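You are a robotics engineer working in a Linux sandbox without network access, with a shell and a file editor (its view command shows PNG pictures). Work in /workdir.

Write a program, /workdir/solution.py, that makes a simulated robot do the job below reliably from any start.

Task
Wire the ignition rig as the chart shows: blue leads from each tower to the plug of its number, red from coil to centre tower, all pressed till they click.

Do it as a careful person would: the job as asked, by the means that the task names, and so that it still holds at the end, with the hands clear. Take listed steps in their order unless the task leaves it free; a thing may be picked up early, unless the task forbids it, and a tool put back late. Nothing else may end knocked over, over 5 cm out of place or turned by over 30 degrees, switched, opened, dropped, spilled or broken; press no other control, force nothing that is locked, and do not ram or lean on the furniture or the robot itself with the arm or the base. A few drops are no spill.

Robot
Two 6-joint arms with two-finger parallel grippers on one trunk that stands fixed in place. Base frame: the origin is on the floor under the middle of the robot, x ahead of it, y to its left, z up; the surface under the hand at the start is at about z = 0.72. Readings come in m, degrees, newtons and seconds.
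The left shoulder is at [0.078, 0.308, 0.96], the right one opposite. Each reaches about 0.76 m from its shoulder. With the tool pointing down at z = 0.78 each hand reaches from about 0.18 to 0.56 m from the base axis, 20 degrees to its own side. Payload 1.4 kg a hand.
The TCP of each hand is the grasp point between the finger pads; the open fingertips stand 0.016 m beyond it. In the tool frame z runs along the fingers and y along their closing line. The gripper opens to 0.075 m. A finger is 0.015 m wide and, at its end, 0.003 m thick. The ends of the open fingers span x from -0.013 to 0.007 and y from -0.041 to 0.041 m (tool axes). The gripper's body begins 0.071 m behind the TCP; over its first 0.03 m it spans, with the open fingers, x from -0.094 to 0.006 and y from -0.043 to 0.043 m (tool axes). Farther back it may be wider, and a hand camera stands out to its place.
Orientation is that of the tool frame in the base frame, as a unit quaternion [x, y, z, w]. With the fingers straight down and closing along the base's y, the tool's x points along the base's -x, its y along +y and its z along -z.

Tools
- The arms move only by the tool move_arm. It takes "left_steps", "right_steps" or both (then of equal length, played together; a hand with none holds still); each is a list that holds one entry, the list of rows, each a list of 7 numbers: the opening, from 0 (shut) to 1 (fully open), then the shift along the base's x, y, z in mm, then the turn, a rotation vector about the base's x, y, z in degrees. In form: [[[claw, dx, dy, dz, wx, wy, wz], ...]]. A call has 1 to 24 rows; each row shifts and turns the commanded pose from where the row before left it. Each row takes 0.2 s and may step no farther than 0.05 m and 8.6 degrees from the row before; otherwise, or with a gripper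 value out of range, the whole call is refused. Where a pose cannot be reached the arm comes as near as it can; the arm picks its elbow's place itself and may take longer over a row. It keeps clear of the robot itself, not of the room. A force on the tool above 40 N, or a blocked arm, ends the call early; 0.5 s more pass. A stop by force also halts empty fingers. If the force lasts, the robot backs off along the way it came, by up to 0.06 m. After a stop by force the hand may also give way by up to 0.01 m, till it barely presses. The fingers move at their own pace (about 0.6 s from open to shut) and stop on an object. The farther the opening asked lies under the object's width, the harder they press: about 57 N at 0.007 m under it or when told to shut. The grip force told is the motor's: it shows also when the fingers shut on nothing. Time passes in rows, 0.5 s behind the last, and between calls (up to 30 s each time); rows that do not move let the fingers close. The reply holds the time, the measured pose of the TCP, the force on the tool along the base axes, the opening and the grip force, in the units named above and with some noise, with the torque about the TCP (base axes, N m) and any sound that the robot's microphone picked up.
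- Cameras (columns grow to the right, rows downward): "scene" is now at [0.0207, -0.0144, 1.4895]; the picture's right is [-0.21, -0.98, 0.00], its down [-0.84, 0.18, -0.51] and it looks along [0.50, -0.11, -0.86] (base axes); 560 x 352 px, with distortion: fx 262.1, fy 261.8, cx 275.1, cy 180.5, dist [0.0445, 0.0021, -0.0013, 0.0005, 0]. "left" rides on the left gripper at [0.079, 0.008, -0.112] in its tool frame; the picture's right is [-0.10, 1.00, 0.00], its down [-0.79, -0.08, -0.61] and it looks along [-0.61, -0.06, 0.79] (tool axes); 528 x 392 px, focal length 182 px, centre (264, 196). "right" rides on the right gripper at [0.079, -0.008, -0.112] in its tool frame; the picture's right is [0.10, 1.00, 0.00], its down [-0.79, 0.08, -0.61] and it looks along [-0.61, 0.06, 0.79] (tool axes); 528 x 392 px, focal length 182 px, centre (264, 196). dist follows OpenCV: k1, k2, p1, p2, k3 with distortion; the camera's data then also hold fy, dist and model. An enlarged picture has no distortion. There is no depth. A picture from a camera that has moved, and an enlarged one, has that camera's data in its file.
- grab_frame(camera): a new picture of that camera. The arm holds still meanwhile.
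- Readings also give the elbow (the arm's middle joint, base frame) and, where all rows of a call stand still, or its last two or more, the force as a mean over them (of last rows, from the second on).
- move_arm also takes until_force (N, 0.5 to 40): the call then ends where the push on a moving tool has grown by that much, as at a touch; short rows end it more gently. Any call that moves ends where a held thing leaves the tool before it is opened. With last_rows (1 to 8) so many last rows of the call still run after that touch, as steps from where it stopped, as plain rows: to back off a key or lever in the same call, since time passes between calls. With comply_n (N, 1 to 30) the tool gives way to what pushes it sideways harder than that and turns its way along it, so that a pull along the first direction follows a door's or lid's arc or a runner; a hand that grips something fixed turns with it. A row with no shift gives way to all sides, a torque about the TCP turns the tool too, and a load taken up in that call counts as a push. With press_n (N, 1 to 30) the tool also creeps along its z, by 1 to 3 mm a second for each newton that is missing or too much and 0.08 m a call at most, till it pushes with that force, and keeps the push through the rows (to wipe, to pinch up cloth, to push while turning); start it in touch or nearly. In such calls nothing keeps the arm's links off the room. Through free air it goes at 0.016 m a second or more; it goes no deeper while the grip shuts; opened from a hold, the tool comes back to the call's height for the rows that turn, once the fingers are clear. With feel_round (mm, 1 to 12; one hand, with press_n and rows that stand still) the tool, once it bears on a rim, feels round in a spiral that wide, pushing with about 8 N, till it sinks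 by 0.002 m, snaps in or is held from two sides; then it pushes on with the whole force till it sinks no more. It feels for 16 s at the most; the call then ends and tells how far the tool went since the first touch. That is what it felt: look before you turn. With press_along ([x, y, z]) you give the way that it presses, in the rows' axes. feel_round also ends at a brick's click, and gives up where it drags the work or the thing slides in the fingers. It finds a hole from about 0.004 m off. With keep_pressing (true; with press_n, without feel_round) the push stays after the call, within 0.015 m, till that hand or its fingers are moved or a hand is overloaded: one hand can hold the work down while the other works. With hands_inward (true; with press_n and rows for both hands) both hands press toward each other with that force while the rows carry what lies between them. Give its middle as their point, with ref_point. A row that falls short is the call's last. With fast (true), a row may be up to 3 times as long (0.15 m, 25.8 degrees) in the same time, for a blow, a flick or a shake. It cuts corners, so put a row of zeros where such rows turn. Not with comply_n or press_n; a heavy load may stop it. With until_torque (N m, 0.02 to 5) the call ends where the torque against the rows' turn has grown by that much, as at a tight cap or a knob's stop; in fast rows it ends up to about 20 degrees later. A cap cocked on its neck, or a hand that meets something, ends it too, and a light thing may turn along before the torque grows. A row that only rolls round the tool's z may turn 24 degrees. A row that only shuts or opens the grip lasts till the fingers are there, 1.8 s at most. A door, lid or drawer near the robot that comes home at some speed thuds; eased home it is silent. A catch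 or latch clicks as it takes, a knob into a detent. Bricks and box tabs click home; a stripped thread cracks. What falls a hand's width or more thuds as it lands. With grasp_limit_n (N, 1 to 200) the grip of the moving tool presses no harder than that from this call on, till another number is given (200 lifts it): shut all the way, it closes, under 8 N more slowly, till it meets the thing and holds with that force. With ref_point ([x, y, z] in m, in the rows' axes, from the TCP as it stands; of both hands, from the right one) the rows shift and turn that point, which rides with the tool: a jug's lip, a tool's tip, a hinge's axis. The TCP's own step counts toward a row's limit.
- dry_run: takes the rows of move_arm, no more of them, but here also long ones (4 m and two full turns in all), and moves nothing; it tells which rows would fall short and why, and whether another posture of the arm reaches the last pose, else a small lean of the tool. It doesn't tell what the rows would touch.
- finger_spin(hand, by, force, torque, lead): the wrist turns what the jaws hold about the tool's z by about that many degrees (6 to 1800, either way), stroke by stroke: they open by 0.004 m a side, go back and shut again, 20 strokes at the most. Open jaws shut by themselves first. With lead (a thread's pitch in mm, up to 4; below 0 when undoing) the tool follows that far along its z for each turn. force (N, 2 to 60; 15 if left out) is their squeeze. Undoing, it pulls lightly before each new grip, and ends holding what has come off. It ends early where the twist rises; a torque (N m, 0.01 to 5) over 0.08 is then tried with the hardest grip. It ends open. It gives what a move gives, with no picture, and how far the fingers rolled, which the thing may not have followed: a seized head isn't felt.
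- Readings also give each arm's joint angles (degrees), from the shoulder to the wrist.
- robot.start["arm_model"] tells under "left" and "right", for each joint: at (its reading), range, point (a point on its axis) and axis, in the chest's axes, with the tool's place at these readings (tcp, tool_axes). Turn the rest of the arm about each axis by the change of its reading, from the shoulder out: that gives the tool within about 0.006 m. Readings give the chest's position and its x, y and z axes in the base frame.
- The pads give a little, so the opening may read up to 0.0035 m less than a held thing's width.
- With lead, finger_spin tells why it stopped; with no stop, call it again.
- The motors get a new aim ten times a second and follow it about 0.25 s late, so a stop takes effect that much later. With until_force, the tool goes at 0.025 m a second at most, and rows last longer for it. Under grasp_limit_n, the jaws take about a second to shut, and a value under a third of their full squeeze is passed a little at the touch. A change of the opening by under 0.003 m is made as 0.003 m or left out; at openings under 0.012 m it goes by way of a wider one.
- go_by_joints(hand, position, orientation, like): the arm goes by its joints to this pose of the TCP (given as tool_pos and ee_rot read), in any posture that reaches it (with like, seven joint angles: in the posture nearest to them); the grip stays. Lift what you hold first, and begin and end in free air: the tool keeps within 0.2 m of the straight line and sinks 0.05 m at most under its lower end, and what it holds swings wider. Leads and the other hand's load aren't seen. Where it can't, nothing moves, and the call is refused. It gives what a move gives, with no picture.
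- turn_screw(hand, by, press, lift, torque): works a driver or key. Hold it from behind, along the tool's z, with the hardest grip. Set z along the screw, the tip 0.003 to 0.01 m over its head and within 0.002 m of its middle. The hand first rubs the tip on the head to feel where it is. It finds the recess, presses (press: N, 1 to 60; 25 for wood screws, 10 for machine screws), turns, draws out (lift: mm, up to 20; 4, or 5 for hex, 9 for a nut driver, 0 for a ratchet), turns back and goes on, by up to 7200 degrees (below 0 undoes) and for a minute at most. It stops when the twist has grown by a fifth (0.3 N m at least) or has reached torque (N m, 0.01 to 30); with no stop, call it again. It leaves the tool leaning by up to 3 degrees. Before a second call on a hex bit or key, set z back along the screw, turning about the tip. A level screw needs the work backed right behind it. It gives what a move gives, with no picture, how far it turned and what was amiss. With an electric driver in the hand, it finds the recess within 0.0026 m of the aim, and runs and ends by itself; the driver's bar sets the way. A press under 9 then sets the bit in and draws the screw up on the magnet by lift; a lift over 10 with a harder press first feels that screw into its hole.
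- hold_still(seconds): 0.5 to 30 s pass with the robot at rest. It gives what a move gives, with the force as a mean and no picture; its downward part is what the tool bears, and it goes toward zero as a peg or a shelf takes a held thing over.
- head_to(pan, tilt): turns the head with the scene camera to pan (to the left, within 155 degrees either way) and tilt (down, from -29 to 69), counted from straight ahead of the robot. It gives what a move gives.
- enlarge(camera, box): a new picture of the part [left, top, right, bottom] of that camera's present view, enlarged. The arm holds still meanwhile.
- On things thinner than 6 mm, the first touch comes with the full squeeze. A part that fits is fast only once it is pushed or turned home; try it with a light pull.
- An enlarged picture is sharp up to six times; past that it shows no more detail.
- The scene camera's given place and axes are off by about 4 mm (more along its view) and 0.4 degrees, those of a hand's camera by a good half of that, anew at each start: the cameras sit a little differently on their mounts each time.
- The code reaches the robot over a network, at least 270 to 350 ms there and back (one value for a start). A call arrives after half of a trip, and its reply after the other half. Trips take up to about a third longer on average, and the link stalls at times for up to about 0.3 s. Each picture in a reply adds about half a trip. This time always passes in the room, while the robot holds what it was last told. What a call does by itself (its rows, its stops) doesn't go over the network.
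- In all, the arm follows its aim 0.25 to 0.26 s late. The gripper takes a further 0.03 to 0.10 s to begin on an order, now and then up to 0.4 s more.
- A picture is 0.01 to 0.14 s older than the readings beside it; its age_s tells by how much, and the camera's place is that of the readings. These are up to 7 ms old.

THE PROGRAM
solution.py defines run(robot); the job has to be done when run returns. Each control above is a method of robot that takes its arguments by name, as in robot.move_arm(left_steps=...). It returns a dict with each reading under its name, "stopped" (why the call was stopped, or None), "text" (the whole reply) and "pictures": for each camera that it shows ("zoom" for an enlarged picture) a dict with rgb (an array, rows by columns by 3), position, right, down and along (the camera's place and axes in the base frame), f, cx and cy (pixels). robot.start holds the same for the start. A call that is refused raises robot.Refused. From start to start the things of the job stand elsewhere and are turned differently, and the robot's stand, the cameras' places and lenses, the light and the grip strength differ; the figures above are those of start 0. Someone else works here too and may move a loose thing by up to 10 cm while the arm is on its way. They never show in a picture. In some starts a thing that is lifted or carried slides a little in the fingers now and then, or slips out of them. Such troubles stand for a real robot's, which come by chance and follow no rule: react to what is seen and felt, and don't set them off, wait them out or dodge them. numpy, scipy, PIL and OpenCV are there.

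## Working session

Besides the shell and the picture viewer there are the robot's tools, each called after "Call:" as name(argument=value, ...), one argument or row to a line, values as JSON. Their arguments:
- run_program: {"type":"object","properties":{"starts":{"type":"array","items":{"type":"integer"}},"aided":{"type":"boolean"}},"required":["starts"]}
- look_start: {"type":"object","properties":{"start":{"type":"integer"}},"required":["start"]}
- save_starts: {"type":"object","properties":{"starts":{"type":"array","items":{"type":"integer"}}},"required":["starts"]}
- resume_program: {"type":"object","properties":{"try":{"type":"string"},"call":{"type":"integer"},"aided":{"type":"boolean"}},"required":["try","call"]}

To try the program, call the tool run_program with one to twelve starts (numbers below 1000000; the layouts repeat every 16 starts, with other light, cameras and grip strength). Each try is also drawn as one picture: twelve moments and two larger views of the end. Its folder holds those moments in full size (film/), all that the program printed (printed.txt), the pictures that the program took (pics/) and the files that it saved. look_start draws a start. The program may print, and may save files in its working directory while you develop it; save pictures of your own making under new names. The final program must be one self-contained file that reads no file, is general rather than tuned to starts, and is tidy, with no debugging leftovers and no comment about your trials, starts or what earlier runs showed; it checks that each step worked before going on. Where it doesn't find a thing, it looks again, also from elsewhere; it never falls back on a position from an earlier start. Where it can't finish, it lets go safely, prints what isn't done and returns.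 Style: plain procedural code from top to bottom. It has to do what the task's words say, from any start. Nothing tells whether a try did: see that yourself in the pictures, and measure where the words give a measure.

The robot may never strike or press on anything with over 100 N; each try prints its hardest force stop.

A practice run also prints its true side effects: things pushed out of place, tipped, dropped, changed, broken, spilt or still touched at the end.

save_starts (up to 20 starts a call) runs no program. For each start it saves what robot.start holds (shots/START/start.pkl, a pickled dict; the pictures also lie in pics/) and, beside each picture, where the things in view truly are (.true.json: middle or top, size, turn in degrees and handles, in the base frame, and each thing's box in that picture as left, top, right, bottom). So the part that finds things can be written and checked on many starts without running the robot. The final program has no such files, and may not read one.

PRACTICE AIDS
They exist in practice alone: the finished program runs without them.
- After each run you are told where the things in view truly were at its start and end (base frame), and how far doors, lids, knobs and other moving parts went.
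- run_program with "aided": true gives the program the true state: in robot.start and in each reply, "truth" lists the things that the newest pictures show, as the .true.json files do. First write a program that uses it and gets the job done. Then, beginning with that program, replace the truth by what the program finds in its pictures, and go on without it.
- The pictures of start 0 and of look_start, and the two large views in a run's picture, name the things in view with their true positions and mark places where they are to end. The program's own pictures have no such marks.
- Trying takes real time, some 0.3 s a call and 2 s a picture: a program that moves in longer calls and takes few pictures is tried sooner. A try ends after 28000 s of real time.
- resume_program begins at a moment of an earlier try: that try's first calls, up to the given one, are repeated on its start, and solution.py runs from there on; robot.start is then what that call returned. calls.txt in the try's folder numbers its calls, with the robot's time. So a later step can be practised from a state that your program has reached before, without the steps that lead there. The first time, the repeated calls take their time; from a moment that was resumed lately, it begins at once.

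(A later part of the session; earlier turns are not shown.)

```bash
cd /workdir && cat src/p1_head.py src/p2_cam.py
```

```text
"""Wire the ignition rig: six blue leads from tower to plug, the red one from coil to centre tower.

For each lead one hand lifts it off the bench by its cable. The other hand takes a dangling boot
along its pin, the first hand then takes the second boot likewise, and each hand presses its boot
into its socket. Lengths are in metres and angles in radians unless said otherwise.
"""
from itertools import combinations, permutations
from types import SimpleNamespace

import cv2
import numpy as np
from scipy import ndimage
from scipy.optimize import least_squares
from scipy.spatial import cKDTree
from scipy.spatial.transform import Rotation

cv2.setNumThreads(1)

# ---------------------------------------------------------------- the robot

SIDE = {"left": 1.0, "right": -1.0}
OTHER = {"left": "right", "right": "left"}
JOINT_LOW = np.radians([-100, -88, 22, -88, 2, -118])
JOINT_HIGH = np.radians([100, 118, 170, 88, 178, 118])
TCP_FROM_WRIST = np.array([0.044, 0.0, 0.1663])
FULL_OPENING = 0.075
UP = np.array([0.0, 0.0, 1.0])
# Balls that wrap a finger: x, y (outward from its pad), z, radius.
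FINGER_BALLS = np.array([
    [0.001, 0.0015, 0.0125, 0.0037], [-0.004, 0.0015, 0.0125, 0.0037],
    [0.001, 0.003, 0.004, 0.005], [-0.008, 0.003, 0.004, 0.005],
    [0.000, 0.004, -0.007, 0.007], [-0.013, 0.004, -0.007, 0.007],
    [-0.002, 0.006, -0.021, 0.009], [-0.020, 0.006, -0.021, 0.009],
    [-0.005, 0.009, -0.038, 0.012], [-0.033, 0.009, -0.038, 0.012],
    [-0.008, 0.012, -0.058, 0.015], [-0.041, 0.012, -0.058, 0.015], [-0.074, 0.012, -0.062, 0.015]])
# Balls that wrap the gripper's body, its motors, the camera and its bracket (tool frame).
HAND_BALLS = np.array(
    [[x, y, -0.085, 0.018] for x in (-0.009, -0.044, -0.079) for y in (-0.028, 0.0, 0.028)]
    + [[-0.044, 0.0, z, 0.034] for z in (-0.115, -0.145, -0.175)]
    + [[0.088, 0.0, -0.123, 0.021], [0.052, 0.0, -0.126, 0.013], [0.018, 0.0, -0.126, 0.013]])

# ---------------------------------------------------------------- the bench, in the rig's frame
# The origin is on the floor under the cap's middle and x points at the coil.

TABLE_Z = 0.72
SOCKETS = {"centre tower": (0.0, 0.0, 0.845), "coil": (0.118, 0.0, 0.833)}
for _place, _number in enumerate((1, 4, 2, 5, 3, 6)):  # the firing order, clockwise
    _angle = np.radians(-30 - 60 * _place)
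    SOCKETS["tower %d" % _number] = (0.042 * np.cos(_angle), 0.042 * np.sin(_angle), 0.825)
    SOCKETS["plug %d" % _number] = (0.075 - 0.075 * ((_number - 1) % 3), -0.12 if _number < 4 else 0.12, 0.789)
SOCKETS = {name: np.array(place) for name, place in SOCKETS.items()}
RACK_HOLES = np.array([[x, y, 0.742] for x in (-0.109, 0.211)
                       for y in (0.301, 0.263, 0.225, 0.187, -0.187, -0.225, -0.263)])
LANDMARKS = np.vstack([list(SOCKETS.values()), RACK_HOLES])
TABLE = (-0.167, 0.55, -0.335, 1.3)
# Boxes (x from, x to, y from, y to, top) and upright cylinders (x, y, radius, top).
BOXES = np.array([
    TABLE + (TABLE_Z,), (-0.12, 0.152, -0.15, 0.15, 0.728),
    (-0.112, 0.098, 0.098, 0.142, 0.762), (-0.112, 0.098, -0.142, -0.098, 0.762),
    (-0.122, -0.096, 0.171, 0.317, 0.742), (0.198, 0.224, 0.171, 0.317, 0.742),
    (-0.122, -0.096, -0.279, -0.171, 0.742), (0.198, 0.224, -0.279, -0.171, 0.742),
    (-0.092, -0.05, -0.02, 0.02, 0.765),
    (-0.12, 0.18, 0.355, 0.48, 0.725), (-0.11, 0.17, 0.37, 0.47, 0.76),
    (-0.14, 0.18, 0.5, 1.3, 0.85), (0.19, 0.55, 0.45, 1.3, 0.93), (0.27, 0.55, 0.47, 1.3, 1.1)])
CYLINDERS = np.array([(0.0, 0.0, 0.06, 0.798), (0.0, 0.0, 0.045, 0.806), (0.118, 0.0, 0.027, 0.812)]
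                     + [(x, y, 0.0095, z) for x, y, z in SOCKETS.values()])
CHART_LEAN = 0.22
CHART_HEIGHT = 0.34

S = SimpleNamespace()  # all that the program knows about the present run


# ---------------------------------------------------------------- geometry

def unit(v):
    v = np.asarray(v, float)
    return v / np.maximum(np.linalg.norm(v, axis=-1, keepdims=True), 1e-12)


def norm(v):
    return np.linalg.norm(v, axis=-1)


def dot(a, b):
    return (np.asarray(a) * b).sum(-1)


def turn(axis, angle):
    """Rotation matrices about the coordinate axis 0, 1 or 2."""
    angle = np.asarray(angle, float)
    i, j = (axis + 1) % 3, (axis + 2) % 3
    R = np.zeros(angle.shape + (3, 3))
    R[..., axis, axis] = 1
    R[..., i, i] = R[..., j, j] = np.cos(angle)
    R[..., j, i] = np.sin(angle)
    R[..., i, j] = -R[..., j, i]
    return R


def rotation(vector):
    return Rotation.from_rotvec(vector).as_matrix()


def rotvec(R):
    return Rotation.from_matrix(R).as_rotvec()


def pose(R, p):
    R, p = np.asarray(R, float), np.asarray(p, float)
    T = np.zeros(np.broadcast_shapes(R.shape[:-2], p.shape[:-1]) + (4, 4))
    T[..., :3, :3], T[..., :3, 3], T[..., 3, 3] = R, p, 1
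    return T


def frame(z, x, p):
    """Pose at p with the given z axis and with its x axis as near to x as can be."""
    z = unit(z)
    x = unit(x - dot(x, z)[..., None] * z)
    x, z = np.broadcast_arrays(x, z)
    return pose(np.stack([x, np.cross(z, x), z], -1), p)


def inverse(T):
    R = np.swapaxes(T[..., :3, :3], -1, -2)
    return pose(R, -(R @ T[..., :3, 3:])[..., 0])


def carry(T, points):
    """Points given in the frame T, expressed in the frame that T is given in."""
    points = np.asarray(points, float)
    if points.ndim == 1:
        return T[..., :3, :3] @ points + T[..., :3, 3]
    return points @ np.swapaxes(T[..., :3, :3], -1, -2) + T[..., None, :3, 3]


def shifted(T, shift):
    return pose(T[..., :3, :3], T[..., :3, 3] + shift)


def nudge(six):
    return pose(rotation(six[3:]), six[:3])


def heading(angle):
    return np.stack([np.cos(angle), np.sin(angle), np.zeros_like(angle)], -1)


def arm_chain(hand, q):
    """Tool pose, and the places of shoulder, elbow, wrist and wrist motor, for joint angles q."""
    s = SIDE[hand]
    R = turn(2, -s * q[..., 0])
    shoulder = np.array([0.06, 0.3 * s, 0.96]) + R @ [0.02, 0, 0]
    R = R @ turn(1, q[..., 1])
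    elbow = shoulder + R @ [0, 0, 0.264]
    R = R @ turn(1, q[..., 2] - np.pi / 2)
    wrist = elbow + R @ [0.245, 0, 0.06]
    R = R @ turn(1, q[..., 3])
    centre = wrist + R @ [0.074, 0, 0]
    motor = centre + R @ [0, 0, 0.05]
    R = R @ turn(2, s * (q[..., 4] - np.pi / 2)) @ turn(0, -s * q[..., 5]) @ turn(1, np.pi / 2)
    return pose(R, centre + R @ TCP_FROM_WRIST), shoulder, elbow, wrist, motor


def forward(hand, q):
    return arm_chain(hand, q)[0]


def gravity_load(hand, q):
    """Rough torques (N m) that the arm's own weight puts on its joints."""
    T, _, elbow, wrist, motor = arm_chain(hand, q[..., None, :] + 1e-4 * np.eye(7, 6))
    energy = 9.8 * (1.25 * elbow + 0.7 * wrist + 0.35 * motor + carry(T, [-0.024, 0, -0.12]))[..., 2]
    return (energy[..., 6:] - energy[..., :6]) / 1e-4


def joints_for(hand, T):
    """Joint angles that put the tool at T; NaN where it is out of reach."""
    s = SIDE[hand]
    R = T[..., :3, :3]
    w = T[..., :3, 3] - R @ TCP_FROM_WRIST - [0.06, 0.3 * s, 0.96]
    bearing = np.arctan2(w[..., 1], w[..., 0])
    M = turn(2, -bearing) @ R @ turn(1, -np.pi / 2)
    yaw = np.arcsin(np.clip(M[..., 1, 0], -1, 1))
    pitch = np.arctan2(-M[..., 2, 0], M[..., 0, 0])
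    roll = np.arctan2(-M[..., 1, 2], M[..., 1, 1])
    out = np.hypot(w[..., 0], w[..., 1]) - 0.02 - 0.074 * np.cos(pitch)
    up = w[..., 2] + 0.074 * np.sin(pitch)
    upper, fore = 0.264, np.hypot(0.245, 0.06)
    c = (out ** 2 + up ** 2 - upper ** 2 - fore ** 2) / (2 * upper * fore)
    bend = np.arccos(np.where(np.abs(c) <= 1, c, np.nan))
    q2 = np.arctan2(out, up) - np.arctan2(fore * np.sin(bend), upper + fore * np.cos(bend))
    q3 = bend + np.arctan2(0.06, 0.245)
    return np.stack([-s * bearing, q2, q3, pitch - q2 - q3 + np.pi / 2, np.pi / 2 + s * yaw, -s * roll], -1)


def joint_room(hand, q):
    """How far the true joint angles q are from the nearest end stop; negative where out of reach."""
    read = q - S.calibration[OFFSETS[hand]]
    return np.nan_to_num(np.minimum(read - JOINT_LOW, JOINT_HIGH - read).min(-1), nan=-9.0)


# ---------------------------------------------------------------- clearances

def hand_balls(opening):
    finger = FINGER_BALLS + [0, opening / 2, 0, 0]
    return np.vstack([finger, finger * [1, -1, 1, 1], HAND_BALLS])


def arm_balls(hand, q, opening):
    """Centres and radii of balls that wrap hand and arm; the fingers come first."""
    T, shoulder, elbow, wrist, motor = arm_chain(hand, q)
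    balls = hand_balls(opening)
    links = [motor, wrist] + [elbow + t * (wrist - elbow) for t in (0.75, 0.5, 0.25, 0.0)]
    links += [shoulder + t * (elbow - shoulder) for t in (0.7, 0.4)]
    centres = np.concatenate([carry(T, balls[:, :3]), np.stack(links, -2)], -2)
    return centres, np.r_[balls[:, 3], 0.042, 0.048, 0.045, 0.045, 0.05, 0.06, 0.05, 0.05]


def box_distance(dx, dy, dz):
    outside = np.sqrt(np.maximum(dx, 0) ** 2 + np.maximum(dy, 0) ** 2 + np.maximum(dz, 0) ** 2)
    return outside + np.minimum(np.maximum(np.maximum(dx, dy), dz), 0)


def bench_distance(points):
    """Signed distance from base-frame points to the bench and all that stands on it."""
    x, y, z = np.moveaxis(to_rig(points).astype(np.float32), -1, 0)
    d = np.full(x.shape, 1.0, np.float32)
    for x0, x1, y0, y1, top in BOXES.astype(np.float32):
        d = np.minimum(d, box_distance(np.maximum(x0 - x, x - x1), np.maximum(y0 - y, y - y1), z - top))
    near = (np.abs(x - 0.02) < 0.22) & (np.abs(y) < 0.22) & (z < 0.96)
    xn, yn, zn = x[near][:, None], y[near][:, None], z[near][:, None]
    posts = np.vstack([CYLINDERS] + [np.r_[SOCKETS[name][:2], 0.009, SOCKETS[name][2] + 0.025] for name in S.plugged])
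    radial = np.hypot(xn - posts[:, 0], yn - posts[:, 1]) - posts[:, 2]
    d[near] = np.minimum(d[near], box_distance(radial, -1.0, zn - posts[:, 3]).min(-1))
    cx, cy, yaw, half = S.chart
    ahead = (x - cx) * np.cos(yaw) + (y - cy) * np.sin(yaw)
    aside = (y - cy) * np.cos(yaw) - (x - cx) * np.sin(yaw)
    front = (z - TABLE_Z) * np.sin(CHART_LEAN) - ahead * np.cos(CHART_LEAN)
    return np.minimum(d, box_distance(front, np.abs(aside) - half, z - TABLE_Z - CHART_HEIGHT))


def trunk_distance(points):
    """Signed distance to the plate that carries the arms and to the camera's mast."""
    x, y, z = np.moveaxis(points, -1, 0)
    plate = box_distance(np.abs(x - 0.035) - 0.12, np.abs(y) - 0.41, np.abs(z - 0.86) - 0.04)
    return np.minimum(plate, np.hypot(x + 0.03, y) - 0.08)


def room_gaps(hand, q, opening):
    """Gap between each ball of the arm and the fixed things."""
    centres, radii = arm_balls(hand, q, opening)
    d = np.minimum(bench_distance(centres), trunk_distance(centres)) - radii
    d[..., -2:] = np.maximum(d[..., -2:], 0.05)
    own = norm(centres[..., :-8, None, :] - centres[..., None, -2:, :]).min(-1) - radii[:-8] - 0.045
    d[..., :-8] = np.minimum(d[..., :-8], own)
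    return d


def arms_gap(hand, q, opening, other_q, other_opening):
    """Smallest gap between the two arms, both where they are and where the robot reads them to be."""
    gaps = []
    for part in (0, 1):
        a, ra = arm_balls(hand, q - part * S.calibration[OFFSETS[hand]], opening)
        b, rb = arm_balls(OTHER[hand], other_q - part * S.calibration[OFFSETS[OTHER[hand]]], other_opening)
        square = dot(a, a)[..., :, None] + dot(b, b)[..., None, :] - 2 * a @ np.swapaxes(b, -1, -2)
        gaps.append((np.sqrt(np.maximum(square, 0)) - ra[:, None] - rb).min((-1, -2)))
    return np.minimum(*gaps)


def sight_gap(eye, target, centres, radii):
    """By how much the balls miss the line of sight from eye to target."""
    eye, span = np.asarray(eye)[..., None, :], (np.asarray(target) - eye)[..., None, :]
    t = np.clip(dot(centres - eye, span) / dot(span, span), 0, 1)
    return (norm(centres - eye - t[..., None] * span) - radii).min(-1)


# ---------------------------------------------------------------- cameras and calibration
# The calibration holds the rig's place (x, y, z, yaw), the scene camera's mounting error, and for
# each arm its joints' offsets, how they give under load, and its camera's mounting error.

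SCENE_PART = slice(4, 10)
OFFSETS = {"left": slice(10, 16), "right": slice(28, 34)}
GIVE = {"left": slice(16, 22), "right": slice(34, 40)}
MOUNT_PART = {"left": slice(22, 28), "right": slice(40, 46)}
USUAL_GIVE = np.array([0.0, 0.0012, 0.001, 0.006, 0.009, 0.005])
CALIBRATION_SPREAD = np.r_[0.05, 0.05, 0.002, 0.1, 0.004, 0.004, 0.006, [0.006] * 3,
                           np.tile(np.r_[[0.011] * 3, [0.03] * 3, 0.4 * USUAL_GIVE + 1e-5, [0.0025] * 3, [0.004] * 3], 2)]
SCENE_PLAY = np.r_[[0.0002] * 3, [0.0003] * 3]
JOINT_PLAY = np.array([0.003, 0.002, 0.002, 0.0026, 0.0026, 0.003])
MOUNT = {hand: frame([-0.6094, -0.06 * s, 0.7906], np.array([-0.098 * s, 0.9952, 0.0]), [0.0795, 0.0078 * s, -0.1116])
         for hand, s in SIDE.items()}


def rig_pose(calibration=None):
    c = S.calibration if calibration is None else calibration
    return pose(turn(2, c[3]), c[:3])


def to_rig(points):
    T = rig_pose()
    return (points - T[:3, 3]) @ T[:3, :3]


def socket_place(name):
    return carry(rig_pose(), SOCKETS[name])


def mount(hand, calibration=None):
    c = S.calibration if calibration is None else calibration
    return MOUNT[hand] @ nudge(c[MOUNT_PART[hand]])


def joint_error(hand, load, calibration):
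    return calibration[OFFSETS[hand]] + (USUAL_GIVE + calibration[GIVE[hand]]) * load


def camera_pose(view, calibration, play=np.zeros(6)):
    if view.camera == "scene":
        return view.told @ nudge(calibration[SCENE_PART] + play)
    q = view.joints + joint_error(view.camera, view.load, calibration) + play
    return forward(view.camera, q) @ mount(view.camera, calibration)


def make_view(camera, picture):
    """A picture with its camera's data; view.T is the calibrated pose of the camera."""
    told = frame(picture["along"], np.asarray(picture["right"], float), picture["position"])
    view = SimpleNamespace(camera=camera, rgb=np.asarray(picture["rgb"]), told=told, f=picture["f"],
                           centre=np.array([picture["cx"], picture["cy"]], float))
    view.size = np.array(view.rgb.shape[1::-1])
    view.slack = 0.0012 if camera == "scene" else 0.003
    if camera != "scene":
        view.joints = joints_for(camera, told @ inverse(MOUNT[camera]))
        view.load = gravity_load(camera, view.joints)
    view.T = camera_pose(view, S.calibration)
    return view


def project(view, points, T=None):
    T = view.T if T is None else T
    local = (np.asarray(points, float) - T[:3, 3]) @ T[:3, :3]
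    return view.centre + view.f * local[..., :2] / np.maximum(local[..., 2:], 1e-3)


def depth(view, points):
    return (points - view.T[:3, 3]) @ view.T[:3, 2]


def rays(view, pixels):
    flat = (np.asarray(pixels, float) - view.centre) / view.f
    return unit(np.concatenate([flat, np.ones(flat.shape[:-1] + (1,))], -1) @ view.T[:3, :3].T)


def at_height(view, pixels, z):
    d = rays(view, pixels)
    return view.T[:3, 3] + d * (z - view.T[2, 3]) / np.minimum(d[..., 2:], -1e-3)


def inside(view, pixels, border=0):
    return ((pixels >= border) & (pixels <= view.size - 1 - border)).all(-1)


def sample(image, pixels, outside=0.0):
    """Bilinear samples of a float32 image at an array of pixel positions."""
    flat = np.asarray(pixels, np.float32).reshape(-1, 2)
    count = len(flat)
    flat = np.vstack([flat, np.zeros((1024 - count % 1024, 2), np.float32)]).reshape(-1, 1024, 2)
    got = cv2.remap(image, flat, None, cv2.INTER_LINEAR, borderValue=(outside,) * 4)
    return got.reshape((-1,) + image.shape[2:])[:count].reshape(np.shape(pixels)[:-1] + image.shape[2:])


def camera_now(camera):
    if camera == "scene":
        return S.scene.told @ nudge(S.calibration[SCENE_PART])
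    return tool(camera) @ mount(camera)


def look(camera, points, margin, most=6.0):
    """An enlarged picture that holds the points with a margin around them."""
    whole = S.scene if camera == "scene" else S.hand_view
    points = np.reshape(points, (-1, 3))
    T = camera_now(camera)
    pixels = np.clip(project(whole, points, T), 0, whole.size)
    pad = margin * whole.f / np.maximum((points - T[:3, 3]) @ T[:3, 2], 0.05)[:, None]
    low, high = (pixels - pad).min(0), (pixels + pad).max(0)
    size = whole.size * np.clip(((high - low) / whole.size).max(), 1 / most, 1.0)
    corner = np.clip((low + high - size) / 2, 0, whole.size - size)
    box = [int(round(v)) for v in np.r_[corner, corner + size]]
    view = make_view(camera, call("enlarge", camera=camera, box=box)["pictures"]["zoom"])
    view.scale = view.f / max(depth(view, points).mean(), 0.05)  # pixels to the metre
    return view


def in_sight(camera, point):
    """Whether a camera has the point in its picture, with no part of the robot in the way."""
    whole, T = S.scene if camera == "scene" else S.hand_view, camera_now(camera)
    eye = T[:3, 3] + 0.04 * unit(point - T[:3, 3])
    clear = all(sight_gap(eye, point, *arm_balls(hand, joints(hand), opening(hand))) > 0 for hand in SIDE)
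    return clear and dot(point - eye, T[:3, 2]) > 0 and inside(whole, project(whole, point, T), 12)


def dark_holes(view):
    """Dark ellipses in a picture, as rows of x, y and longer diameter in pixels."""
    grey = cv2.GaussianBlur(view.rgb.max(2).astype(np.float32), (0, 0), 0.6)
    groups = []
    for level in (28, 36, 46, 58, 72, 88, 105, 125, 150, 175):
        contours, tree = cv2.findContours((grey < level).astype(np.uint8), cv2.RETR_CCOMP, cv2.CHAIN_APPROX_NONE)
        for k, contour in enumerate(contours):
            if tree[0, k, 3] >= 0 or not 8 <= len(contour) <= 330:
                continue
            (x, y), (a, b), _ = cv2.fitEllipse(contour)
            if not (min(a, b) >= max(3, 0.3 * max(a, b)) and 0.9 < cv2.contourArea(contour) / (np.pi * a * b / 4) < 1.1):
                continue
            same = [g for g in groups if abs(g[0][0] - x) + abs(g[0][1] - y) < 0.3 * g[0][2] + 1]
            if same:
                same[0].append((x, y, max(a, b) + 1))
            else:
                groups.append([(x, y, max(a, b) + 1)])
    return np.array([g[len(g) // 2] for g in groups if len(g) >= 2]).reshape(-1, 3)


def pair_up(pixels, holes, tolerance):
    """Indices of the expected pixels that have a hole near them, and of those holes."""
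    d = norm(pixels[:, None] - holes[None, :, :2])
    near = np.flatnonzero(d.min(1) < tolerance)
    return near, d.argmin(1)[near]


def slopes(function, x, step=1e-5):
    value = function(x)
    return value, np.stack([(function(x + step * e) - value) / step for e in np.eye(len(x))], -1)


def update_calibration(measure, noise, extra_spread):
    """Iterated Kalman update; measure(calibration, extra) gives residuals that should vanish."""
    count = len(S.calibration)
    prior = np.r_[S.calibration, 0 * extra_spread]
    P = np.diag(np.r_[np.zeros(count), extra_spread ** 2])
    P[:count, :count] = S.covariance
    x = prior.copy()
    for _ in range(3):
        r, J = slopes(lambda v: measure(v[:count], v[count:]), x)
        innovation = J @ P @ J.T + noise ** 2 * np.eye(len(r))
        gain = np.linalg.solve(innovation, J @ P).T
        surprise = J @ (x - prior) - r
        x = prior + gain @ surprise
    if surprise @ np.linalg.solve(innovation, surprise) > 4 * len(r) + 40:
        return None
    S.calibration = x[:count]
    P = (P - gain @ J @ P)[:count, :count]
    S.covariance = (P + P.T) / 2
    return x[count:]


def register(view, search=0.02, least=5):
    """Match the rig's holes in a picture, refine the calibration and pin the picture's pose to the rig."""
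    holes = dark_holes(view)
    marks = carry(rig_pose(), LANDMARKS)
    expected = project(view, marks)
    if len(holes) < least:
        return False
    best = (np.array([], int),) * 2
    for k in np.flatnonzero(inside(view, expected, -search * view.f)):
        for hole in holes[norm(holes[:, :2] - expected[k]) < search * view.f]:
            seen, aimed = rays(view, hole[:2]), rays(view, expected[k])
            for roll in (0.0,) if search < 0.05 else (0.0, -0.03, 0.03, -0.06, 0.06):
                T = pose(rotation(np.cross(seen, aimed) + roll * aimed) @ view.T[:3, :3], view.T[:3, 3])
                pairs = pair_up(project(view, marks, T), holes, min(0.015, search / 2) * view.f)
                if len(pairs[0]) > len(best[0]):
                    best = pairs
    i, j = best
    leeway = search * np.r_[[0.1] * 3, [0.5] * 3]
    for tolerance in (0.01 * view.f + 1, 0.003 * view.f + 1, 1.2):
        if len(i) < least:
            return False
        fit = least_squares(lambda e: np.r_[(project(view, marks[i], view.T @ nudge(e)) - holes[j, :2]).ravel() / 0.4,
                                            e / leeway], np.zeros(6), loss="soft_l1", x_scale=0.01)
        i, j = pair_up(project(view, marks, view.T @ nudge(fit.x)), holes, tolerance)
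    if len(i) < least:
        return False

    def measure(calibration, play):
        T = camera_pose(view, calibration, play)
        return (project(view, carry(rig_pose(calibration), LANDMARKS[i]), T) - holes[j, :2]).ravel()

    play = update_calibration(measure, 0.35, SCENE_PLAY if view.camera == "scene" else JOINT_PLAY)
    if play is not None:
        view.T, view.slack = camera_pose(view, S.calibration, play), 0.0008
    return play is not None


def rig_guess(view):
    """The rig's x, y and yaw that explain the most holes of a scene picture, and how many they are."""
    holes = dark_holes(view)
    towers = np.array([place for name, place in SOCKETS.items() if name.startswith("tower")])
    tops = at_height(view, holes[:, :2], towers[0, 2])
    best = (0, None)
    for a, b in permutations(range(len(holes)), 2):
        seen = tops[b] - tops[a]
        if a > b or norm(seen) > 0.09:
            continue
        for m, n in permutations(range(6), 2):
            known = towers[n] - towers[m]
            if abs(norm(seen) - norm(known)) < 0.003:
                yaw = (np.arctan2(seen[1], seen[0]) - np.arctan2(known[1], known[0]) + np.pi) % (2 * np.pi) - np.pi
                place = np.r_[(tops[a] - turn(2, yaw) @ towers[m])[:2], 0.0, yaw]
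                count = len(pair_up(project(view, carry(rig_pose(place), LANDMARKS)), holes, 0.007 * view.f)[0])
                if count > best[0] and abs(yaw) < np.pi / 2:
                    best = (count, place)
    return best


def find_rig():
    """Find the rig by its brown cap and the pattern of its holes, and aim the head at it."""
    pan, tilt = S.last["head pan, tilt"]
    for aim in ((pan, tilt), (0, 58), (35, 55), (-35, 55)):
        point_head(*aim)
        view = S.scene
        r, g, b = np.moveaxis(view.rgb.astype(np.float32), -1, 0)
        places = at_height(view, np.stack(np.meshgrid(*map(np.arange, view.size)), -1), 0.8)
        brown = (r > 1.6 * g) & (r > 1.7 * b) & (r > 40) & (norm(places[..., :2] - [0.3, 0]) < 0.45)
        density = cv2.GaussianBlur(brown.astype(np.float32), (0, 0), 0.025 * view.f)
        for _ in range(3):
            cap = places[np.unravel_index(density.argmax(), density.shape)]
            density[norm(places - cap) < 0.1] = 0
            close = look("scene", cap, 0.15)
            count, place = rig_guess(close)
            if count < 10:
                continue
            S.calibration[:4] = place
            middle = carry(rig_pose(), [0.03, 0.02, 0.85]) - view.T[:3, 3]
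            point_head(np.degrees(np.arctan2(middle[1], middle[0])), np.degrees(np.arctan2(-middle[2], norm(middle[:2]))))
            if register(look("scene", carry(rig_pose(), LANDMARKS[:14]), 0.025), 0.03, 8):
                register(look("scene", carry(rig_pose(), LANDMARKS), 0.025))
                return True
    return False


def point_head(pan, tilt):
    call("head_to", pan=float(pan), tilt=float(np.clip(tilt, -29, 69)))
    S.scene = make_view("scene", call("grab_frame", camera="scene")["pictures"]["scene"])


def viewing_poses(hand, target, near, far, rise=(0.55, 1.0), count=6000):
    """Random joint angles, clear of everything, from which the hand's camera sees the target past its fingers."""
    up = S.random.uniform(*rise, (count, 1))
    away = heading(S.random.uniform(0, 2 * np.pi, count)) * np.sqrt(1 - up * up) + up * UP
    eye = target + away * S.random.uniform(near, far, (count, 1))
    sight = frame(-away, S.random.normal(size=(count, 3)), eye)
    sight = sight @ pose(turn(0, -S.random.uniform(0.38, 0.52, count)), np.zeros(3))
    q = joints_for(hand, sight @ inverse(mount(hand)))
    q = q[joint_room(hand, q) > 0.08][:400]
    clear = room_gaps(hand, q, FULL_OPENING).min(-1) > 0.055
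    return q[clear & (arms_gap(hand, q, FULL_OPENING, joints(OTHER[hand]), FULL_OPENING) > 0.05)]


def calibrate_arm(hand):
    """Look at the rig from postures that differ as much as they can."""
    target = carry(rig_pose(), [0.02, 0.0, 0.81])
    options = viewing_poses(hand, target, 0.22, 0.4)
    visited, good = [joints(hand)], 0
    for _ in range(10):
        if good >= 6 or not len(options):
            break
        novelty = np.min([norm((options - q) * [1, 1, 1, 1, 1, 0.7]) for q in visited], 0)
        q = options[novelty.argmax()]
        visited.append(q)
        if travel({hand: q}):
            view = look(hand, carry(rig_pose(), LANDMARKS[:14]), 0.03)
            good += register(view, 0.16 if good < 2 else 0.06, 7)
    return good >= 3
```

```bash
cd /workdir && cat src/p3_move.py src/p4_see.py
```

```text
# ---------------------------------------------------------------- moving

USUAL_REST = np.radians([-40.0, -20.0, 100.0, 60.0, 90.0, 0.0])


def call(name, **arguments):
    reply = getattr(S.robot, name)(**arguments)
    if "time_s" in reply:
        S.last = reply
    S.clicks += "snap" in str(reply.get("heard"))
    S.pops += "pop" in str(reply.get("heard"))
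    return reply


def read_pose(hand):
    return pose(Rotation.from_quat(S.last[hand + "_ee_rot"]).as_matrix(), S.last[hand + "_tool_pos"])


def joints(hand):
    """The true joint angles of an arm."""
    q = joints_for(hand, read_pose(hand))
    if np.isnan(q).any():
        q = np.radians(S.last[hand + "_joint angles"])[[0, 1, 3, 4, 5, 6]]
    return q + joint_error(hand, gravity_load(hand, q), S.calibration)


def tool(hand):
    """The true pose of a hand's tool."""
    return forward(hand, joints(hand))


def opening(hand):
    return S.last[hand + "_opening"]


def as_read(hand, q):
    """The tool's pose as the robot reads it at the true joint angles q."""
    return forward(hand, q - joint_error(hand, gravity_load(hand, q - S.calibration[OFFSETS[hand]]), S.calibration))


def play(paths, origin=None, **options):
    """Send each hand through its list of poses (as read), one to a row. Gives the reason for a stop, or None.

    The rows start from the measured pose, or from origin where the robot is known to aim elsewhere.
    """
    length = max(len(path) for path in paths.values())
    steps = {}
    for hand, path in paths.items():
        poses = np.array([read_pose(hand) if origin is None else origin] + list(path) + [path[-1]] * (length - len(path)))
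        shifts = np.diff(poses[:, :3, 3], axis=0) * 1000
        turns = np.degrees(rotvec(poses[1:, :3, :3] @ np.swapaxes(poses[:-1, :3, :3], -1, -2)))
        claw = np.full((length, 1), np.clip(S.claw[hand] / FULL_OPENING, 0, 1))
        steps[hand + "_steps"] = np.hstack([claw, shifts, turns])
    parts = 1 + np.max([np.maximum(norm(rows[:, 1:4]) / 45, norm(rows[:, 4:]) / 8) for rows in steps.values()], 0).astype(int)
    for key, rows in steps.items():
        steps[key] = np.repeat(np.c_[rows[:, 0], rows[:, 1:] / parts[:, None]], parts, 0).round(4).tolist()
    for first in range(0, parts.sum(), 24):
        reply = call("move_arm", **{key: [rows[first:first + 24]] for key, rows in steps.items()}, **options)
        if reply["stopped"]:
            return reply["stopped"]
    return None


def stay(hand, rows=1, **options):
    return play({hand: [read_pose(hand)] * rows}, **options)


def wait(seconds):
    call("hold_still", seconds=max(0.5, seconds))


def set_grip(hand, width, **options):
    S.claw[hand] = width
    stay(hand, **options)


def eased(count):
    """Fractions of a way for so many rows, slow at both ends."""
    t = np.arange(1, count + 1) / count
    return 0.4 * t + 0.6 * t * t * (3 - 2 * t)


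def between(A, B, fractions):
    """Poses on the straight way from A to B."""
    t = np.asarray(fractions)[:, None]
    return pose(rotation(t * rotvec(B[:3, :3] @ A[:3, :3].T)) @ A[:3, :3], A[:3, 3] + t * (B[:3, 3] - A[:3, 3]))


def glide(goals, speed=0.1, **options):
    """Move the tools in straight lines to true poses."""
    ways = {hand: (read_pose(hand), as_read(hand, joints_for(hand, T))) for hand, T in goals.items()}
    if any(np.isnan(B).any() for _, B in ways.values()):
        return "out of reach"
    count = max(max(norm(B[:3, 3] - A[:3, 3]) / (0.2 * speed), norm(rotvec(B[:3, :3] @ A[:3, :3].T)) / min(0.1, 1.2 * speed))
                for A, B in ways.values())
    return play({hand: between(A, B, eased(int(count) + 1)) for hand, (A, B) in ways.items()}, **options)


def settle(hand, T, point=np.zeros(3), tolerance=0.001, tries=4):
    """Correct the aim until a point of the tool has come to rest where the true pose T has it."""
    goal = as_read(hand, joints_for(hand, T))
    if np.isnan(goal).any():
        return False
    for attempt in range(tries + 1):
        now = read_pose(hand)
        shift, twist = carry(goal, point) - carry(now, point), rotvec(goal[:3, :3] @ now[:3, :3].T)
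        if norm(shift) < tolerance and norm(twist) < 0.035:
            return True
        if attempt == tries or norm(shift) > 0.03 or norm(twist) > 0.25:
            return False
        R = rotation(0.5 * twist) @ now[:3, :3]
        if play({hand: [pose(R, carry(now, point) + 0.7 * shift - R @ point)]}):
            return False


def reach_for(hand, q, places, point=np.zeros(3)):
    """The joint angles q with shoulder and elbow changed so that a point of the tool comes to the places."""
    q = q.copy()
    for _ in range(4):
        p = carry(forward(hand, q[:, None] + 1e-4 * np.eye(4, 6) * [1, 1, 1, 0, 0, 0]), point)
        J = (p[:, :3] - p[:, 3:]) / 1e-4
        q[:, :3] += np.linalg.solve(J @ np.swapaxes(J, 1, 2) + 1e-4 * np.eye(3), J @ (places - p[:, 3])[..., None])[..., 0]
    return q


def way_points(way, step, straight):
    """Configurations of both arms (rows of 2 x 6 angles) on a way through the given ones."""
    pieces = [np.linspace(a, b, int(np.abs(b - a).max() / step) + 2) for a, b in zip(way, way[1:])]
    for piece in pieces if straight else []:
        for k, hand in enumerate(SIDE):
            piece[:, k] = reach_for(hand, piece[:, k], np.linspace(*forward(hand, piece[[0, -1], k])[:, :3, 3], len(piece)))
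    return np.concatenate([pieces[0][:1]] + [piece[1:] for piece in pieces])


def strand_gap(hand, q, width):
    """Gap between an arm and the cables that are already plugged."""
    if not len(S.strands):
        return np.ones(q.shape[:-1])
    centres, radii = arm_balls(hand, q, width)
    return (cKDTree(S.strands).query(centres, distance_upper_bound=0.12)[0].clip(max=1) - radii).min(-1)


def way_lack(way, moving, extra):
    """How much room a way of both arms lacks, beyond what its two ends lack."""
    q = way_points(way, 0.07, extra is not None)
    width = {hand: max(opening(hand), S.claw[hand]) for hand in SIDE}
    gaps = [1.5 * (arms_gap("left", q[:, 0], width["left"], q[:, 1], width["right"]) - 0.03)]
    for k, hand in enumerate(SIDE):
        if hand in moving:
            gaps.append(room_gaps(hand, q[:, k], width[hand]).min(-1) - 0.035)
            gaps.append(strand_gap(hand, q[:, k], width[hand]) - 0.02)
            gaps.append(0.2 * np.minimum(joint_room(hand, q[:, k]), q[:, k, 2] - 0.3) - 0.005)
    if extra:
        gaps += list(extra(dict(zip(SIDE, (q[:, 0], q[:, 1])))))
    gaps, gone = np.array(gaps), np.r_[0, np.cumsum(np.abs(np.diff(q, axis=0)).max((1, 2)))]
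    allowed = np.minimum(0, np.minimum(gaps[:, :1] + 0.05 * gone, gaps[:, -1:] + 0.05 * (gone[-1] - gone)))
    lack = np.maximum(allowed - gaps - 0.004, 0)
    return lack.max() + lack.sum(0).mean()


def find_way(start, end, moving, extra):
    """Configurations of both arms that lead from start to end with the least lack of room; None if that is too much."""
    free = np.array([[hand in moving] for hand in SIDE])
    best = trial = (way_lack([start, end], moving, extra), [start, end])
    for attempt in range(600):
        if best[0] <= 0.00002 * max(attempt - 50, 0):
            break
        phase = attempt % 150
        if phase < 35 or len(trial[1]) == 2:
            spread = 0.1 + 0.014 * min(phase, 35)
            vias = [start + (t + S.random.normal(0, spread / 3, (2, 1))) * (end - start) - [0, spread, spread / 2, 0, 0, 0]
                    + S.random.normal(0, spread, (2, 6)) for t in ((0.5,) if attempt < 14 else (0.25, 0.75))]
        else:
            vias = [q + S.random.normal(0, S.random.uniform(0.05, 0.35), (2, 6)) * (S.random.random((2, 6)) < 0.4) for q in trial[1][1:-1]]
        way = [start] + [np.where(free, np.clip(q, JOINT_LOW + 0.1, JOINT_HIGH - 0.1), start) for q in vias] + [end]
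        lack = way_lack(way, moving, extra)
        if lack < trial[0] or phase == 0:
            trial = (lack, way)
        best = min(best, trial, key=lambda found: found[0])
    say('   way', attempt, round(best[0], 3)) if attempt > 60 else 0
    return best[1] if best[0] < 0.02 else None


def travel(goals, speed=0.2, extra=None, **options):
    """Move to true joint angles on a way that keeps clear of things.

    With a load, extra(q) gives its gaps, and the TCPs go in straight pieces.
    """
    start = np.array([joints(hand) for hand in SIDE])
    end = np.array([goals.get(hand, start[k]) for k, hand in enumerate(SIDE)])
    way = None if np.isnan(end).any() else find_way(start, end, goals, extra)
    if way is None:
        return False
    q = way_points(way, 0.005, extra is not None)
    poses = {hand: as_read(hand, q[:, k]) for k, hand in enumerate(SIDE) if hand in goals}
    cost = np.max([np.maximum(norm(np.diff(T[:, :3, 3], axis=0)) / (0.2 * min(speed, 0.17)),
                              norm(rotvec(T[1:, :3, :3] @ np.swapaxes(T[:-1, :3, :3], -1, -2))) / min(0.1, 0.8 * speed))
                   for T in poses.values()], 0)
    cost = np.r_[0, np.cumsum(cost)]
    rows = np.minimum(np.searchsorted(cost, eased(int(cost[-1]) + 2) * cost[-1] - 1e-9), len(q) - 1)
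    return not play({hand: T[rows] for hand, T in poses.items()}, **options)


def choose_rests():
    """For each arm a high posture that leaves the scene camera a free view of the bench."""
    bench = carry(rig_pose(), [[x, y, 0.73] for x in (-0.14, 0.05, 0.3) for y in np.arange(-0.33, 0.4, 0.06)])
    for hand in SIDE:
        q = np.clip(USUAL_REST + S.random.normal(0, 0.3, (400, 6)) * [1.3, 0.6, 1, 1, 0.5, 0], JOINT_LOW + 0.15, JOINT_HIGH - 0.15)
        q = q[(room_gaps(hand, q, FULL_OPENING).min(-1) > 0.045) & (q[:, 1] > -0.65)]
        centres, radii = arm_balls(hand, q, FULL_OPENING)
        gap = sight_gap(camera_now("scene")[:3, 3], bench, centres[:, None], radii).min(-1)
        S.rest[hand] = q[(np.minimum(gap, 0.02) - 0.02 * norm(q - USUAL_REST)).argmax()]


def rest(*hands):
    return all([travel({hand: S.rest[hand]}) for hand in hands if norm(joints(hand) - S.rest[hand]) > 0.1])


def begin(robot):
    S.robot, S.last = robot, robot.start
    S.random = np.random.default_rng(0)
    S.calibration = np.zeros(len(CALIBRATION_SPREAD))
    S.calibration[0] = 0.5
    S.covariance = np.diag(CALIBRATION_SPREAD ** 2)
    S.claw = {hand: FULL_OPENING for hand in SIDE}
    S.rest = {hand: USUAL_REST for hand in SIDE}
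    S.hand_view = make_view("left", robot.start["pictures"]["left"])
    S.chart = (0.23, 0.0, 0.0, 0.3)
    S.plugged = {}
    S.held = {}
    S.clicks = S.pops = 0
    S.missed = []
    S.plugged_lines = []
    S.strands = np.zeros((0, 3))


# ---------------------------------------------------------------- seeing boots
# A boot's frame has its origin in the middle of the barrel, z along the pin and the tail toward -x.

PIN_TIP = np.array([0.0, 0.0, 0.028])
PIN_MIDDLE = np.array([0.0, 0.0, 0.02])
TAIL_END = np.array([-0.023, 0.0, -0.0045])
BOOT_TOP = np.array([0.0, 0.0, -0.012])
BARREL_BASE = 0.012
PITCH = 0.00025  # of the grid on which a socket's top is searched
BODY, BRASS, CABLE = range(3)


def rings(axis, through, profile):
    """Points on circles about a line along a coordinate axis; the profile lists station and radius."""
    a = np.linspace(0, 2 * np.pi, 24, endpoint=False)
    points = [np.roll(np.c_[0 * a + station, r * np.cos(a), r * np.sin(a)], axis, 1) for station, r in profile]
    return np.vstack(points) + through


# Each part: its colour, its surface, and how many points mark its outline.
BOOT_PARTS = (
    (BODY, rings(2, 0, [(-0.012, 0.007), (-0.009, 0.0085), (0.0105, 0.0085), (0.012, 0.008)]), 40),
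    (BODY, rings(0, TAIL_END * UP, [(0.0, 0.0062), (-0.008, 0.006), (-0.023, 0.0044)]), 28),
    (BRASS, rings(2, 0, [(0.012, 0.0028), (0.0265, 0.0028), (0.028, 0.0018)]), 36),
    (CABLE, rings(0, TAIL_END * UP, [(-0.023, 0.0029), (-0.029, 0.0029)]), 16))
OUTLINE_COLOUR = np.concatenate([[colour] * count for colour, _, count in BOOT_PARTS])


def spread_directions(count):
    k = np.arange(count) + 0.5
    z = 1 - 2 * k / count
    return heading(2.399963 * k) * np.sqrt(1 - z * z)[:, None] + z[:, None] * UP


def colours(view):
    """How blue, how red, how brassy and how dark each pixel is."""
    if not hasattr(view, "colours"):
        r, g, b = np.moveaxis(np.log(cv2.GaussianBlur(view.rgb.astype(np.float32), (0, 0), 0.7) + 6), -1, 0)
        view.colours = {
            "blue": np.clip((b - r - 0.3) / 0.5, 0, 1) * np.clip((b - g - 0.12) / 0.12, 0, 1),
            "red": np.clip((r - g - 0.25) / 0.55, 0, 1) * np.clip((b - g + 0.2 * (r - g) + 0.04) / 0.08, 0, 1),
            "brass": np.clip((g - b - 0.2) / 0.35, 0, 1) * np.clip((0.55 * (g - b) - (r - g) + 0.04) / 0.08, 0, 1),
            "dark": np.clip((5.2 - np.maximum(np.maximum(r, g), b)) / 0.7, 0, 3)}
    return view.colours


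def boot_outline(sight):
    """Points on a boot's outline as seen along sight, their outward normals, and which of them show."""
    across = frame(sight, np.roll(sight, 1) * [1, -2, 3] + 0.01, np.zeros(3))[:3, :2]
    canvas = np.full((160, 160), -1, np.int16)
    points, normals = [], []
    for k in sorted(range(4), key=lambda k: -[0, 0, sight[2], -sight[0]][k]):
        hull = cv2.convexHull((BOOT_PARTS[k][1] @ across * 2000 + 80).astype(np.float32))
        cv2.fillConvexPoly(canvas, (hull * 16).astype(np.int32), BOOT_PARTS[k][0], shift=4)
    for _, surface, count in BOOT_PARTS:
        loop = surface[cv2.convexHull((surface @ across * 2000).astype(np.float32), returnPoints=False)[:, 0]]
        loop = np.vstack([loop, loop[:1]])
        gone = np.r_[0, np.cumsum(norm(np.diff(loop @ across, axis=0)))]
        at = (np.arange(count) + 0.5) / count * gone[-1]
        points.append(np.stack([np.interp(at, gone, c) for c in loop.T], -1))
        normals.append(unit(np.cross(np.diff(loop, axis=0)[np.searchsorted(gone, at) - 1], sight)))
    points, normals = np.vstack(points), np.vstack(normals)
    within, beyond = (canvas[tuple(np.rint((points + d * normals) @ across * 2000 + 80).astype(int).T[::-1])]
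                      for d in (-0.0008, 0.0008))
    cut_end = (points[:, 0] < -0.0285)
    return points, normals, (within == OUTLINE_COLOUR) & (beyond != OUTLINE_COLOUR) & ~cut_end


SIGHTS = spread_directions(400)
OUTLINES = [np.array(part) for part in zip(*map(boot_outline, SIGHTS))]


def outline_match(view, colour, poses, outline, reach):
    """For each pose and outline point, how clearly the picture changes colour there (at most 1)."""
    maps = colours(view)
    layers = np.dstack([maps["dark" if colour == "blue" else "red"], maps["brass"], maps[colour]])
    points, normals, shown = outline
    local = (inverse(view.T) @ poses).astype(np.float32)
    values = []
    for d in (-min(reach, 0.002), reach):
        p = (points + d * normals).astype(np.float32) @ np.swapaxes(local[:, :3, :3], 1, 2) + local[:, None, :3, 3]
        pixels = view.centre.astype(np.float32) + view.f * p[..., :2] / np.maximum(p[..., 2:], 0.01)
        values.append(sample(layers, pixels, np.nan)[:, np.arange(len(OUTLINE_COLOUR)), OUTLINE_COLOUR])
    return np.nan_to_num(np.clip(np.minimum(values[0] - values[1], 2 * values[0] - 0.4), -0.3, 1)) * shown


def likely_boots(views, colour, poses, count):
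    """The few poses, all unlike each other, that fit the pictures best."""
    score = 0
    for view in views:
        nearest = (dot((unit(poses[:, :3, 3] - view.T[:3, 3]))[:, None], np.swapaxes(poses[:, :3, :3], 1, 2)) @ SIGHTS.T).argmax(1)
        score = score + outline_match(view, colour, poses, [part[nearest] for part in OUTLINES], 0.003).sum(1)
    found = []
    for _ in range(count):
        found.append(poses[score.argmax()])
        score[norm(carry(poses, TAIL_END) - carry(found[-1], TAIL_END)) < 0.018] = -np.inf
    return found


def fit_boot(views, colour, start, spread, trust=None):
    """Refine a boot's pose; the first view counts as exact and the others may be off a little.

    Spread is how far to search along and about the boot's own axes, and trust how far it may stray.
    Gives the pose and, for each view, the share of the outline that was found and how far off the view is.
    """
    slack = np.repeat([0.0015 if view.camera == views[0].camera else 0.003 for view in views[1:]], 3)
    trust = np.r_[np.full(6, 9.0) if trust is None else trust, slack]
    mean, covariance = np.zeros(len(trust)), np.diag(np.r_[spread, slack] ** 2)
    for reach in np.geomspace(0.003, 0.0006, 14):
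        tries = S.random.multivariate_normal(mean, covariance, 260, method="cholesky")
        tries[0] = mean
        poses = start @ pose(rotation(tries[:, 3:6]), tries[:, :3])
        score, shares = -0.7 * dot(tries / trust, tries / trust), []
        for k, view in enumerate(views):
            outline = boot_outline(unit(poses[0, :3, 3] - view.T[:3, 3]) @ poses[0, :3, :3])
            moved = shifted(poses, tries[:, 3 + 3 * k:6 + 3 * k] * (k > 0))
            match = outline_match(view, colour, moved, outline, max(reach, 1.3 * depth(view, start[:3, 3]) / view.f)).sum(1)
            score = score + match
            shares.append(match[0] / outline[2].sum())
        best = tries[np.argsort(-score)[:26]]
        covariance = 0.35 * covariance + 0.65 * (best - mean).T @ (best - mean) / len(best)
        mean = best.mean(0)
    return start @ nudge(mean[:6]), np.array(shares), np.r_[0, 0, 0, mean[6:]].reshape(-1, 3)


def brass_rays(view):
    """Lines of sight to the brassy spots of a picture that have the size of a pin."""
    _, _, stats, centres = cv2.connectedComponentsWithStats((colours(view)["brass"] > 0.4).astype(np.uint8))
    area = stats[1:, cv2.CC_STAT_AREA] / view.scale ** 2
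    order = np.argsort(-area)
    return rays(view, centres[1:][order[(area[order] > 5e-6) & (area[order] < 3e-4)][:80]])


def colour_near(views, places, kind, reach):
    """The share of the pictures that show a colour near each place; a place outside a picture counts half."""
    total = 0.0
    for view in views:
        apart = cv2.distanceTransform((colours(view)[kind] < 0.5).astype(np.uint8), cv2.DIST_L2, 3)
        got = sample(apart, project(view, places), np.nan) * depth(view, places) / view.f
        total = total + np.nan_to_num(np.exp(-(got / reach) ** 4), nan=0.5)
    return total / len(views)


def find_pins(views, colour, region):
    """Places in a region where the pictures agree on a brassy spot near a lead, the likeliest first."""
    eyes, sights = [view.T[:3, 3] for view in views], [brass_rays(view) for view in views]
    places = [np.zeros((0, 3))]
    for i, j in combinations(range(len(views)), 2):
        a, b, span = sights[i][:, None], sights[j], eyes[j] - eyes[i]
        c = dot(a, b)
        on_a = eyes[i] + a * ((dot(a, span) - c * dot(b, span)) / (1.000001 - c * c))[..., None]
        on_b = eyes[j] + b * dot(on_a - eyes[j], b)[..., None]
        places.append(((on_a + on_b) / 2)[(np.abs(c) < 0.96) & (norm(on_a - on_b) < 0.009)])
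    places = np.vstack(places)
    places, pins = places[region(places)], []
    score = (colour_near(views, places, "brass", 0.009) + colour_near(views, places, colour, 0.055)
             + colour_near(views, places, "dark" if colour == "blue" else "red", 0.018))
    while len(places) and score.max() > 1.8:
        group = norm(places - places[score.argmax()]) < 0.012
        pins.append(places[group].mean(0))
        places, score = places[~group], score[~group]
    return pins


def ring_templates():
    """What the edges of a socket's hole, sleeve and top look like from above: by direction, and in all."""
    x, y = np.meshgrid(*[np.arange(-42, 43) * PITCH] * 2)
    r, angle = np.hypot(x, y), np.arctan2(y, x)
    band = sum(weight * np.exp(-((r - radius) / 0.0004) ** 2) / radius for radius, weight in ((0.0039, 1.0), (0.0047, 0.6), (0.00905, 0.8)))
    return [(band * part / band.sum()).astype(np.float32) for part in (np.cos(2 * angle), np.sin(2 * angle), 1.0)]


RINGS = ring_templates()


def find_hole(view, guess, reach, boots=()):
    """Where a socket's hole is in the plane of its top, and how clearly it shows (at most 0.8) past the boots."""
    steps = np.arange(-100, 101) * PITCH
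    grid = guess + np.stack(np.broadcast_arrays(steps, steps[:, None], 0.0), -1)
    free = 1 - cv2.erode((view.rgb.min(2) > 248).astype(np.uint8), np.ones((7, 7), np.uint8))
    for B in boots:
        for _, surface, _ in BOOT_PARTS:
            cv2.fillConvexPoly(free, cv2.convexHull(project(view, carry(B, surface)).astype(np.int32)), 0)
    pixels = project(view, grid)
    shown = cv2.erode(sample(free.astype(np.float32), pixels), np.ones((5, 5)))
    flat = cv2.GaussianBlur(sample(np.log(view.rgb.astype(np.float32) + 25), pixels), (0, 0), 0.8)
    gx, gy = (cv2.Sobel(flat, -1, *order, scale=0.125) for order in ((1, 0), (0, 1)))
    weight = shown / (dot(gx, gx) + dot(gy, gy) + 0.001)
    images = weight * (dot(gx, gx) - dot(gy, gy)), 2 * weight * dot(gx, gy), shown
    cosine, sine, seen = (cv2.filter2D(image, -1, ring) for image, ring in zip(images, RINGS))
    score = (cosine + sine) / (seen + 0.25) * (norm(grid - guess) < reach)
    return grid[np.unravel_index(score.argmax(), score.shape)], score.max()


def boot_views(hand, B, margin):
    """Close pictures of a boot from a hand's camera and from each other camera that sees it."""
    others = [camera for camera in ("scene", OTHER[hand]) if in_sight(camera, carry(B, PIN_TIP / 2))]
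    return [look(camera, carry(B, np.array([PIN_TIP, TAIL_END, -PIN_TIP / 2])), margin) for camera in [hand] + others]
```

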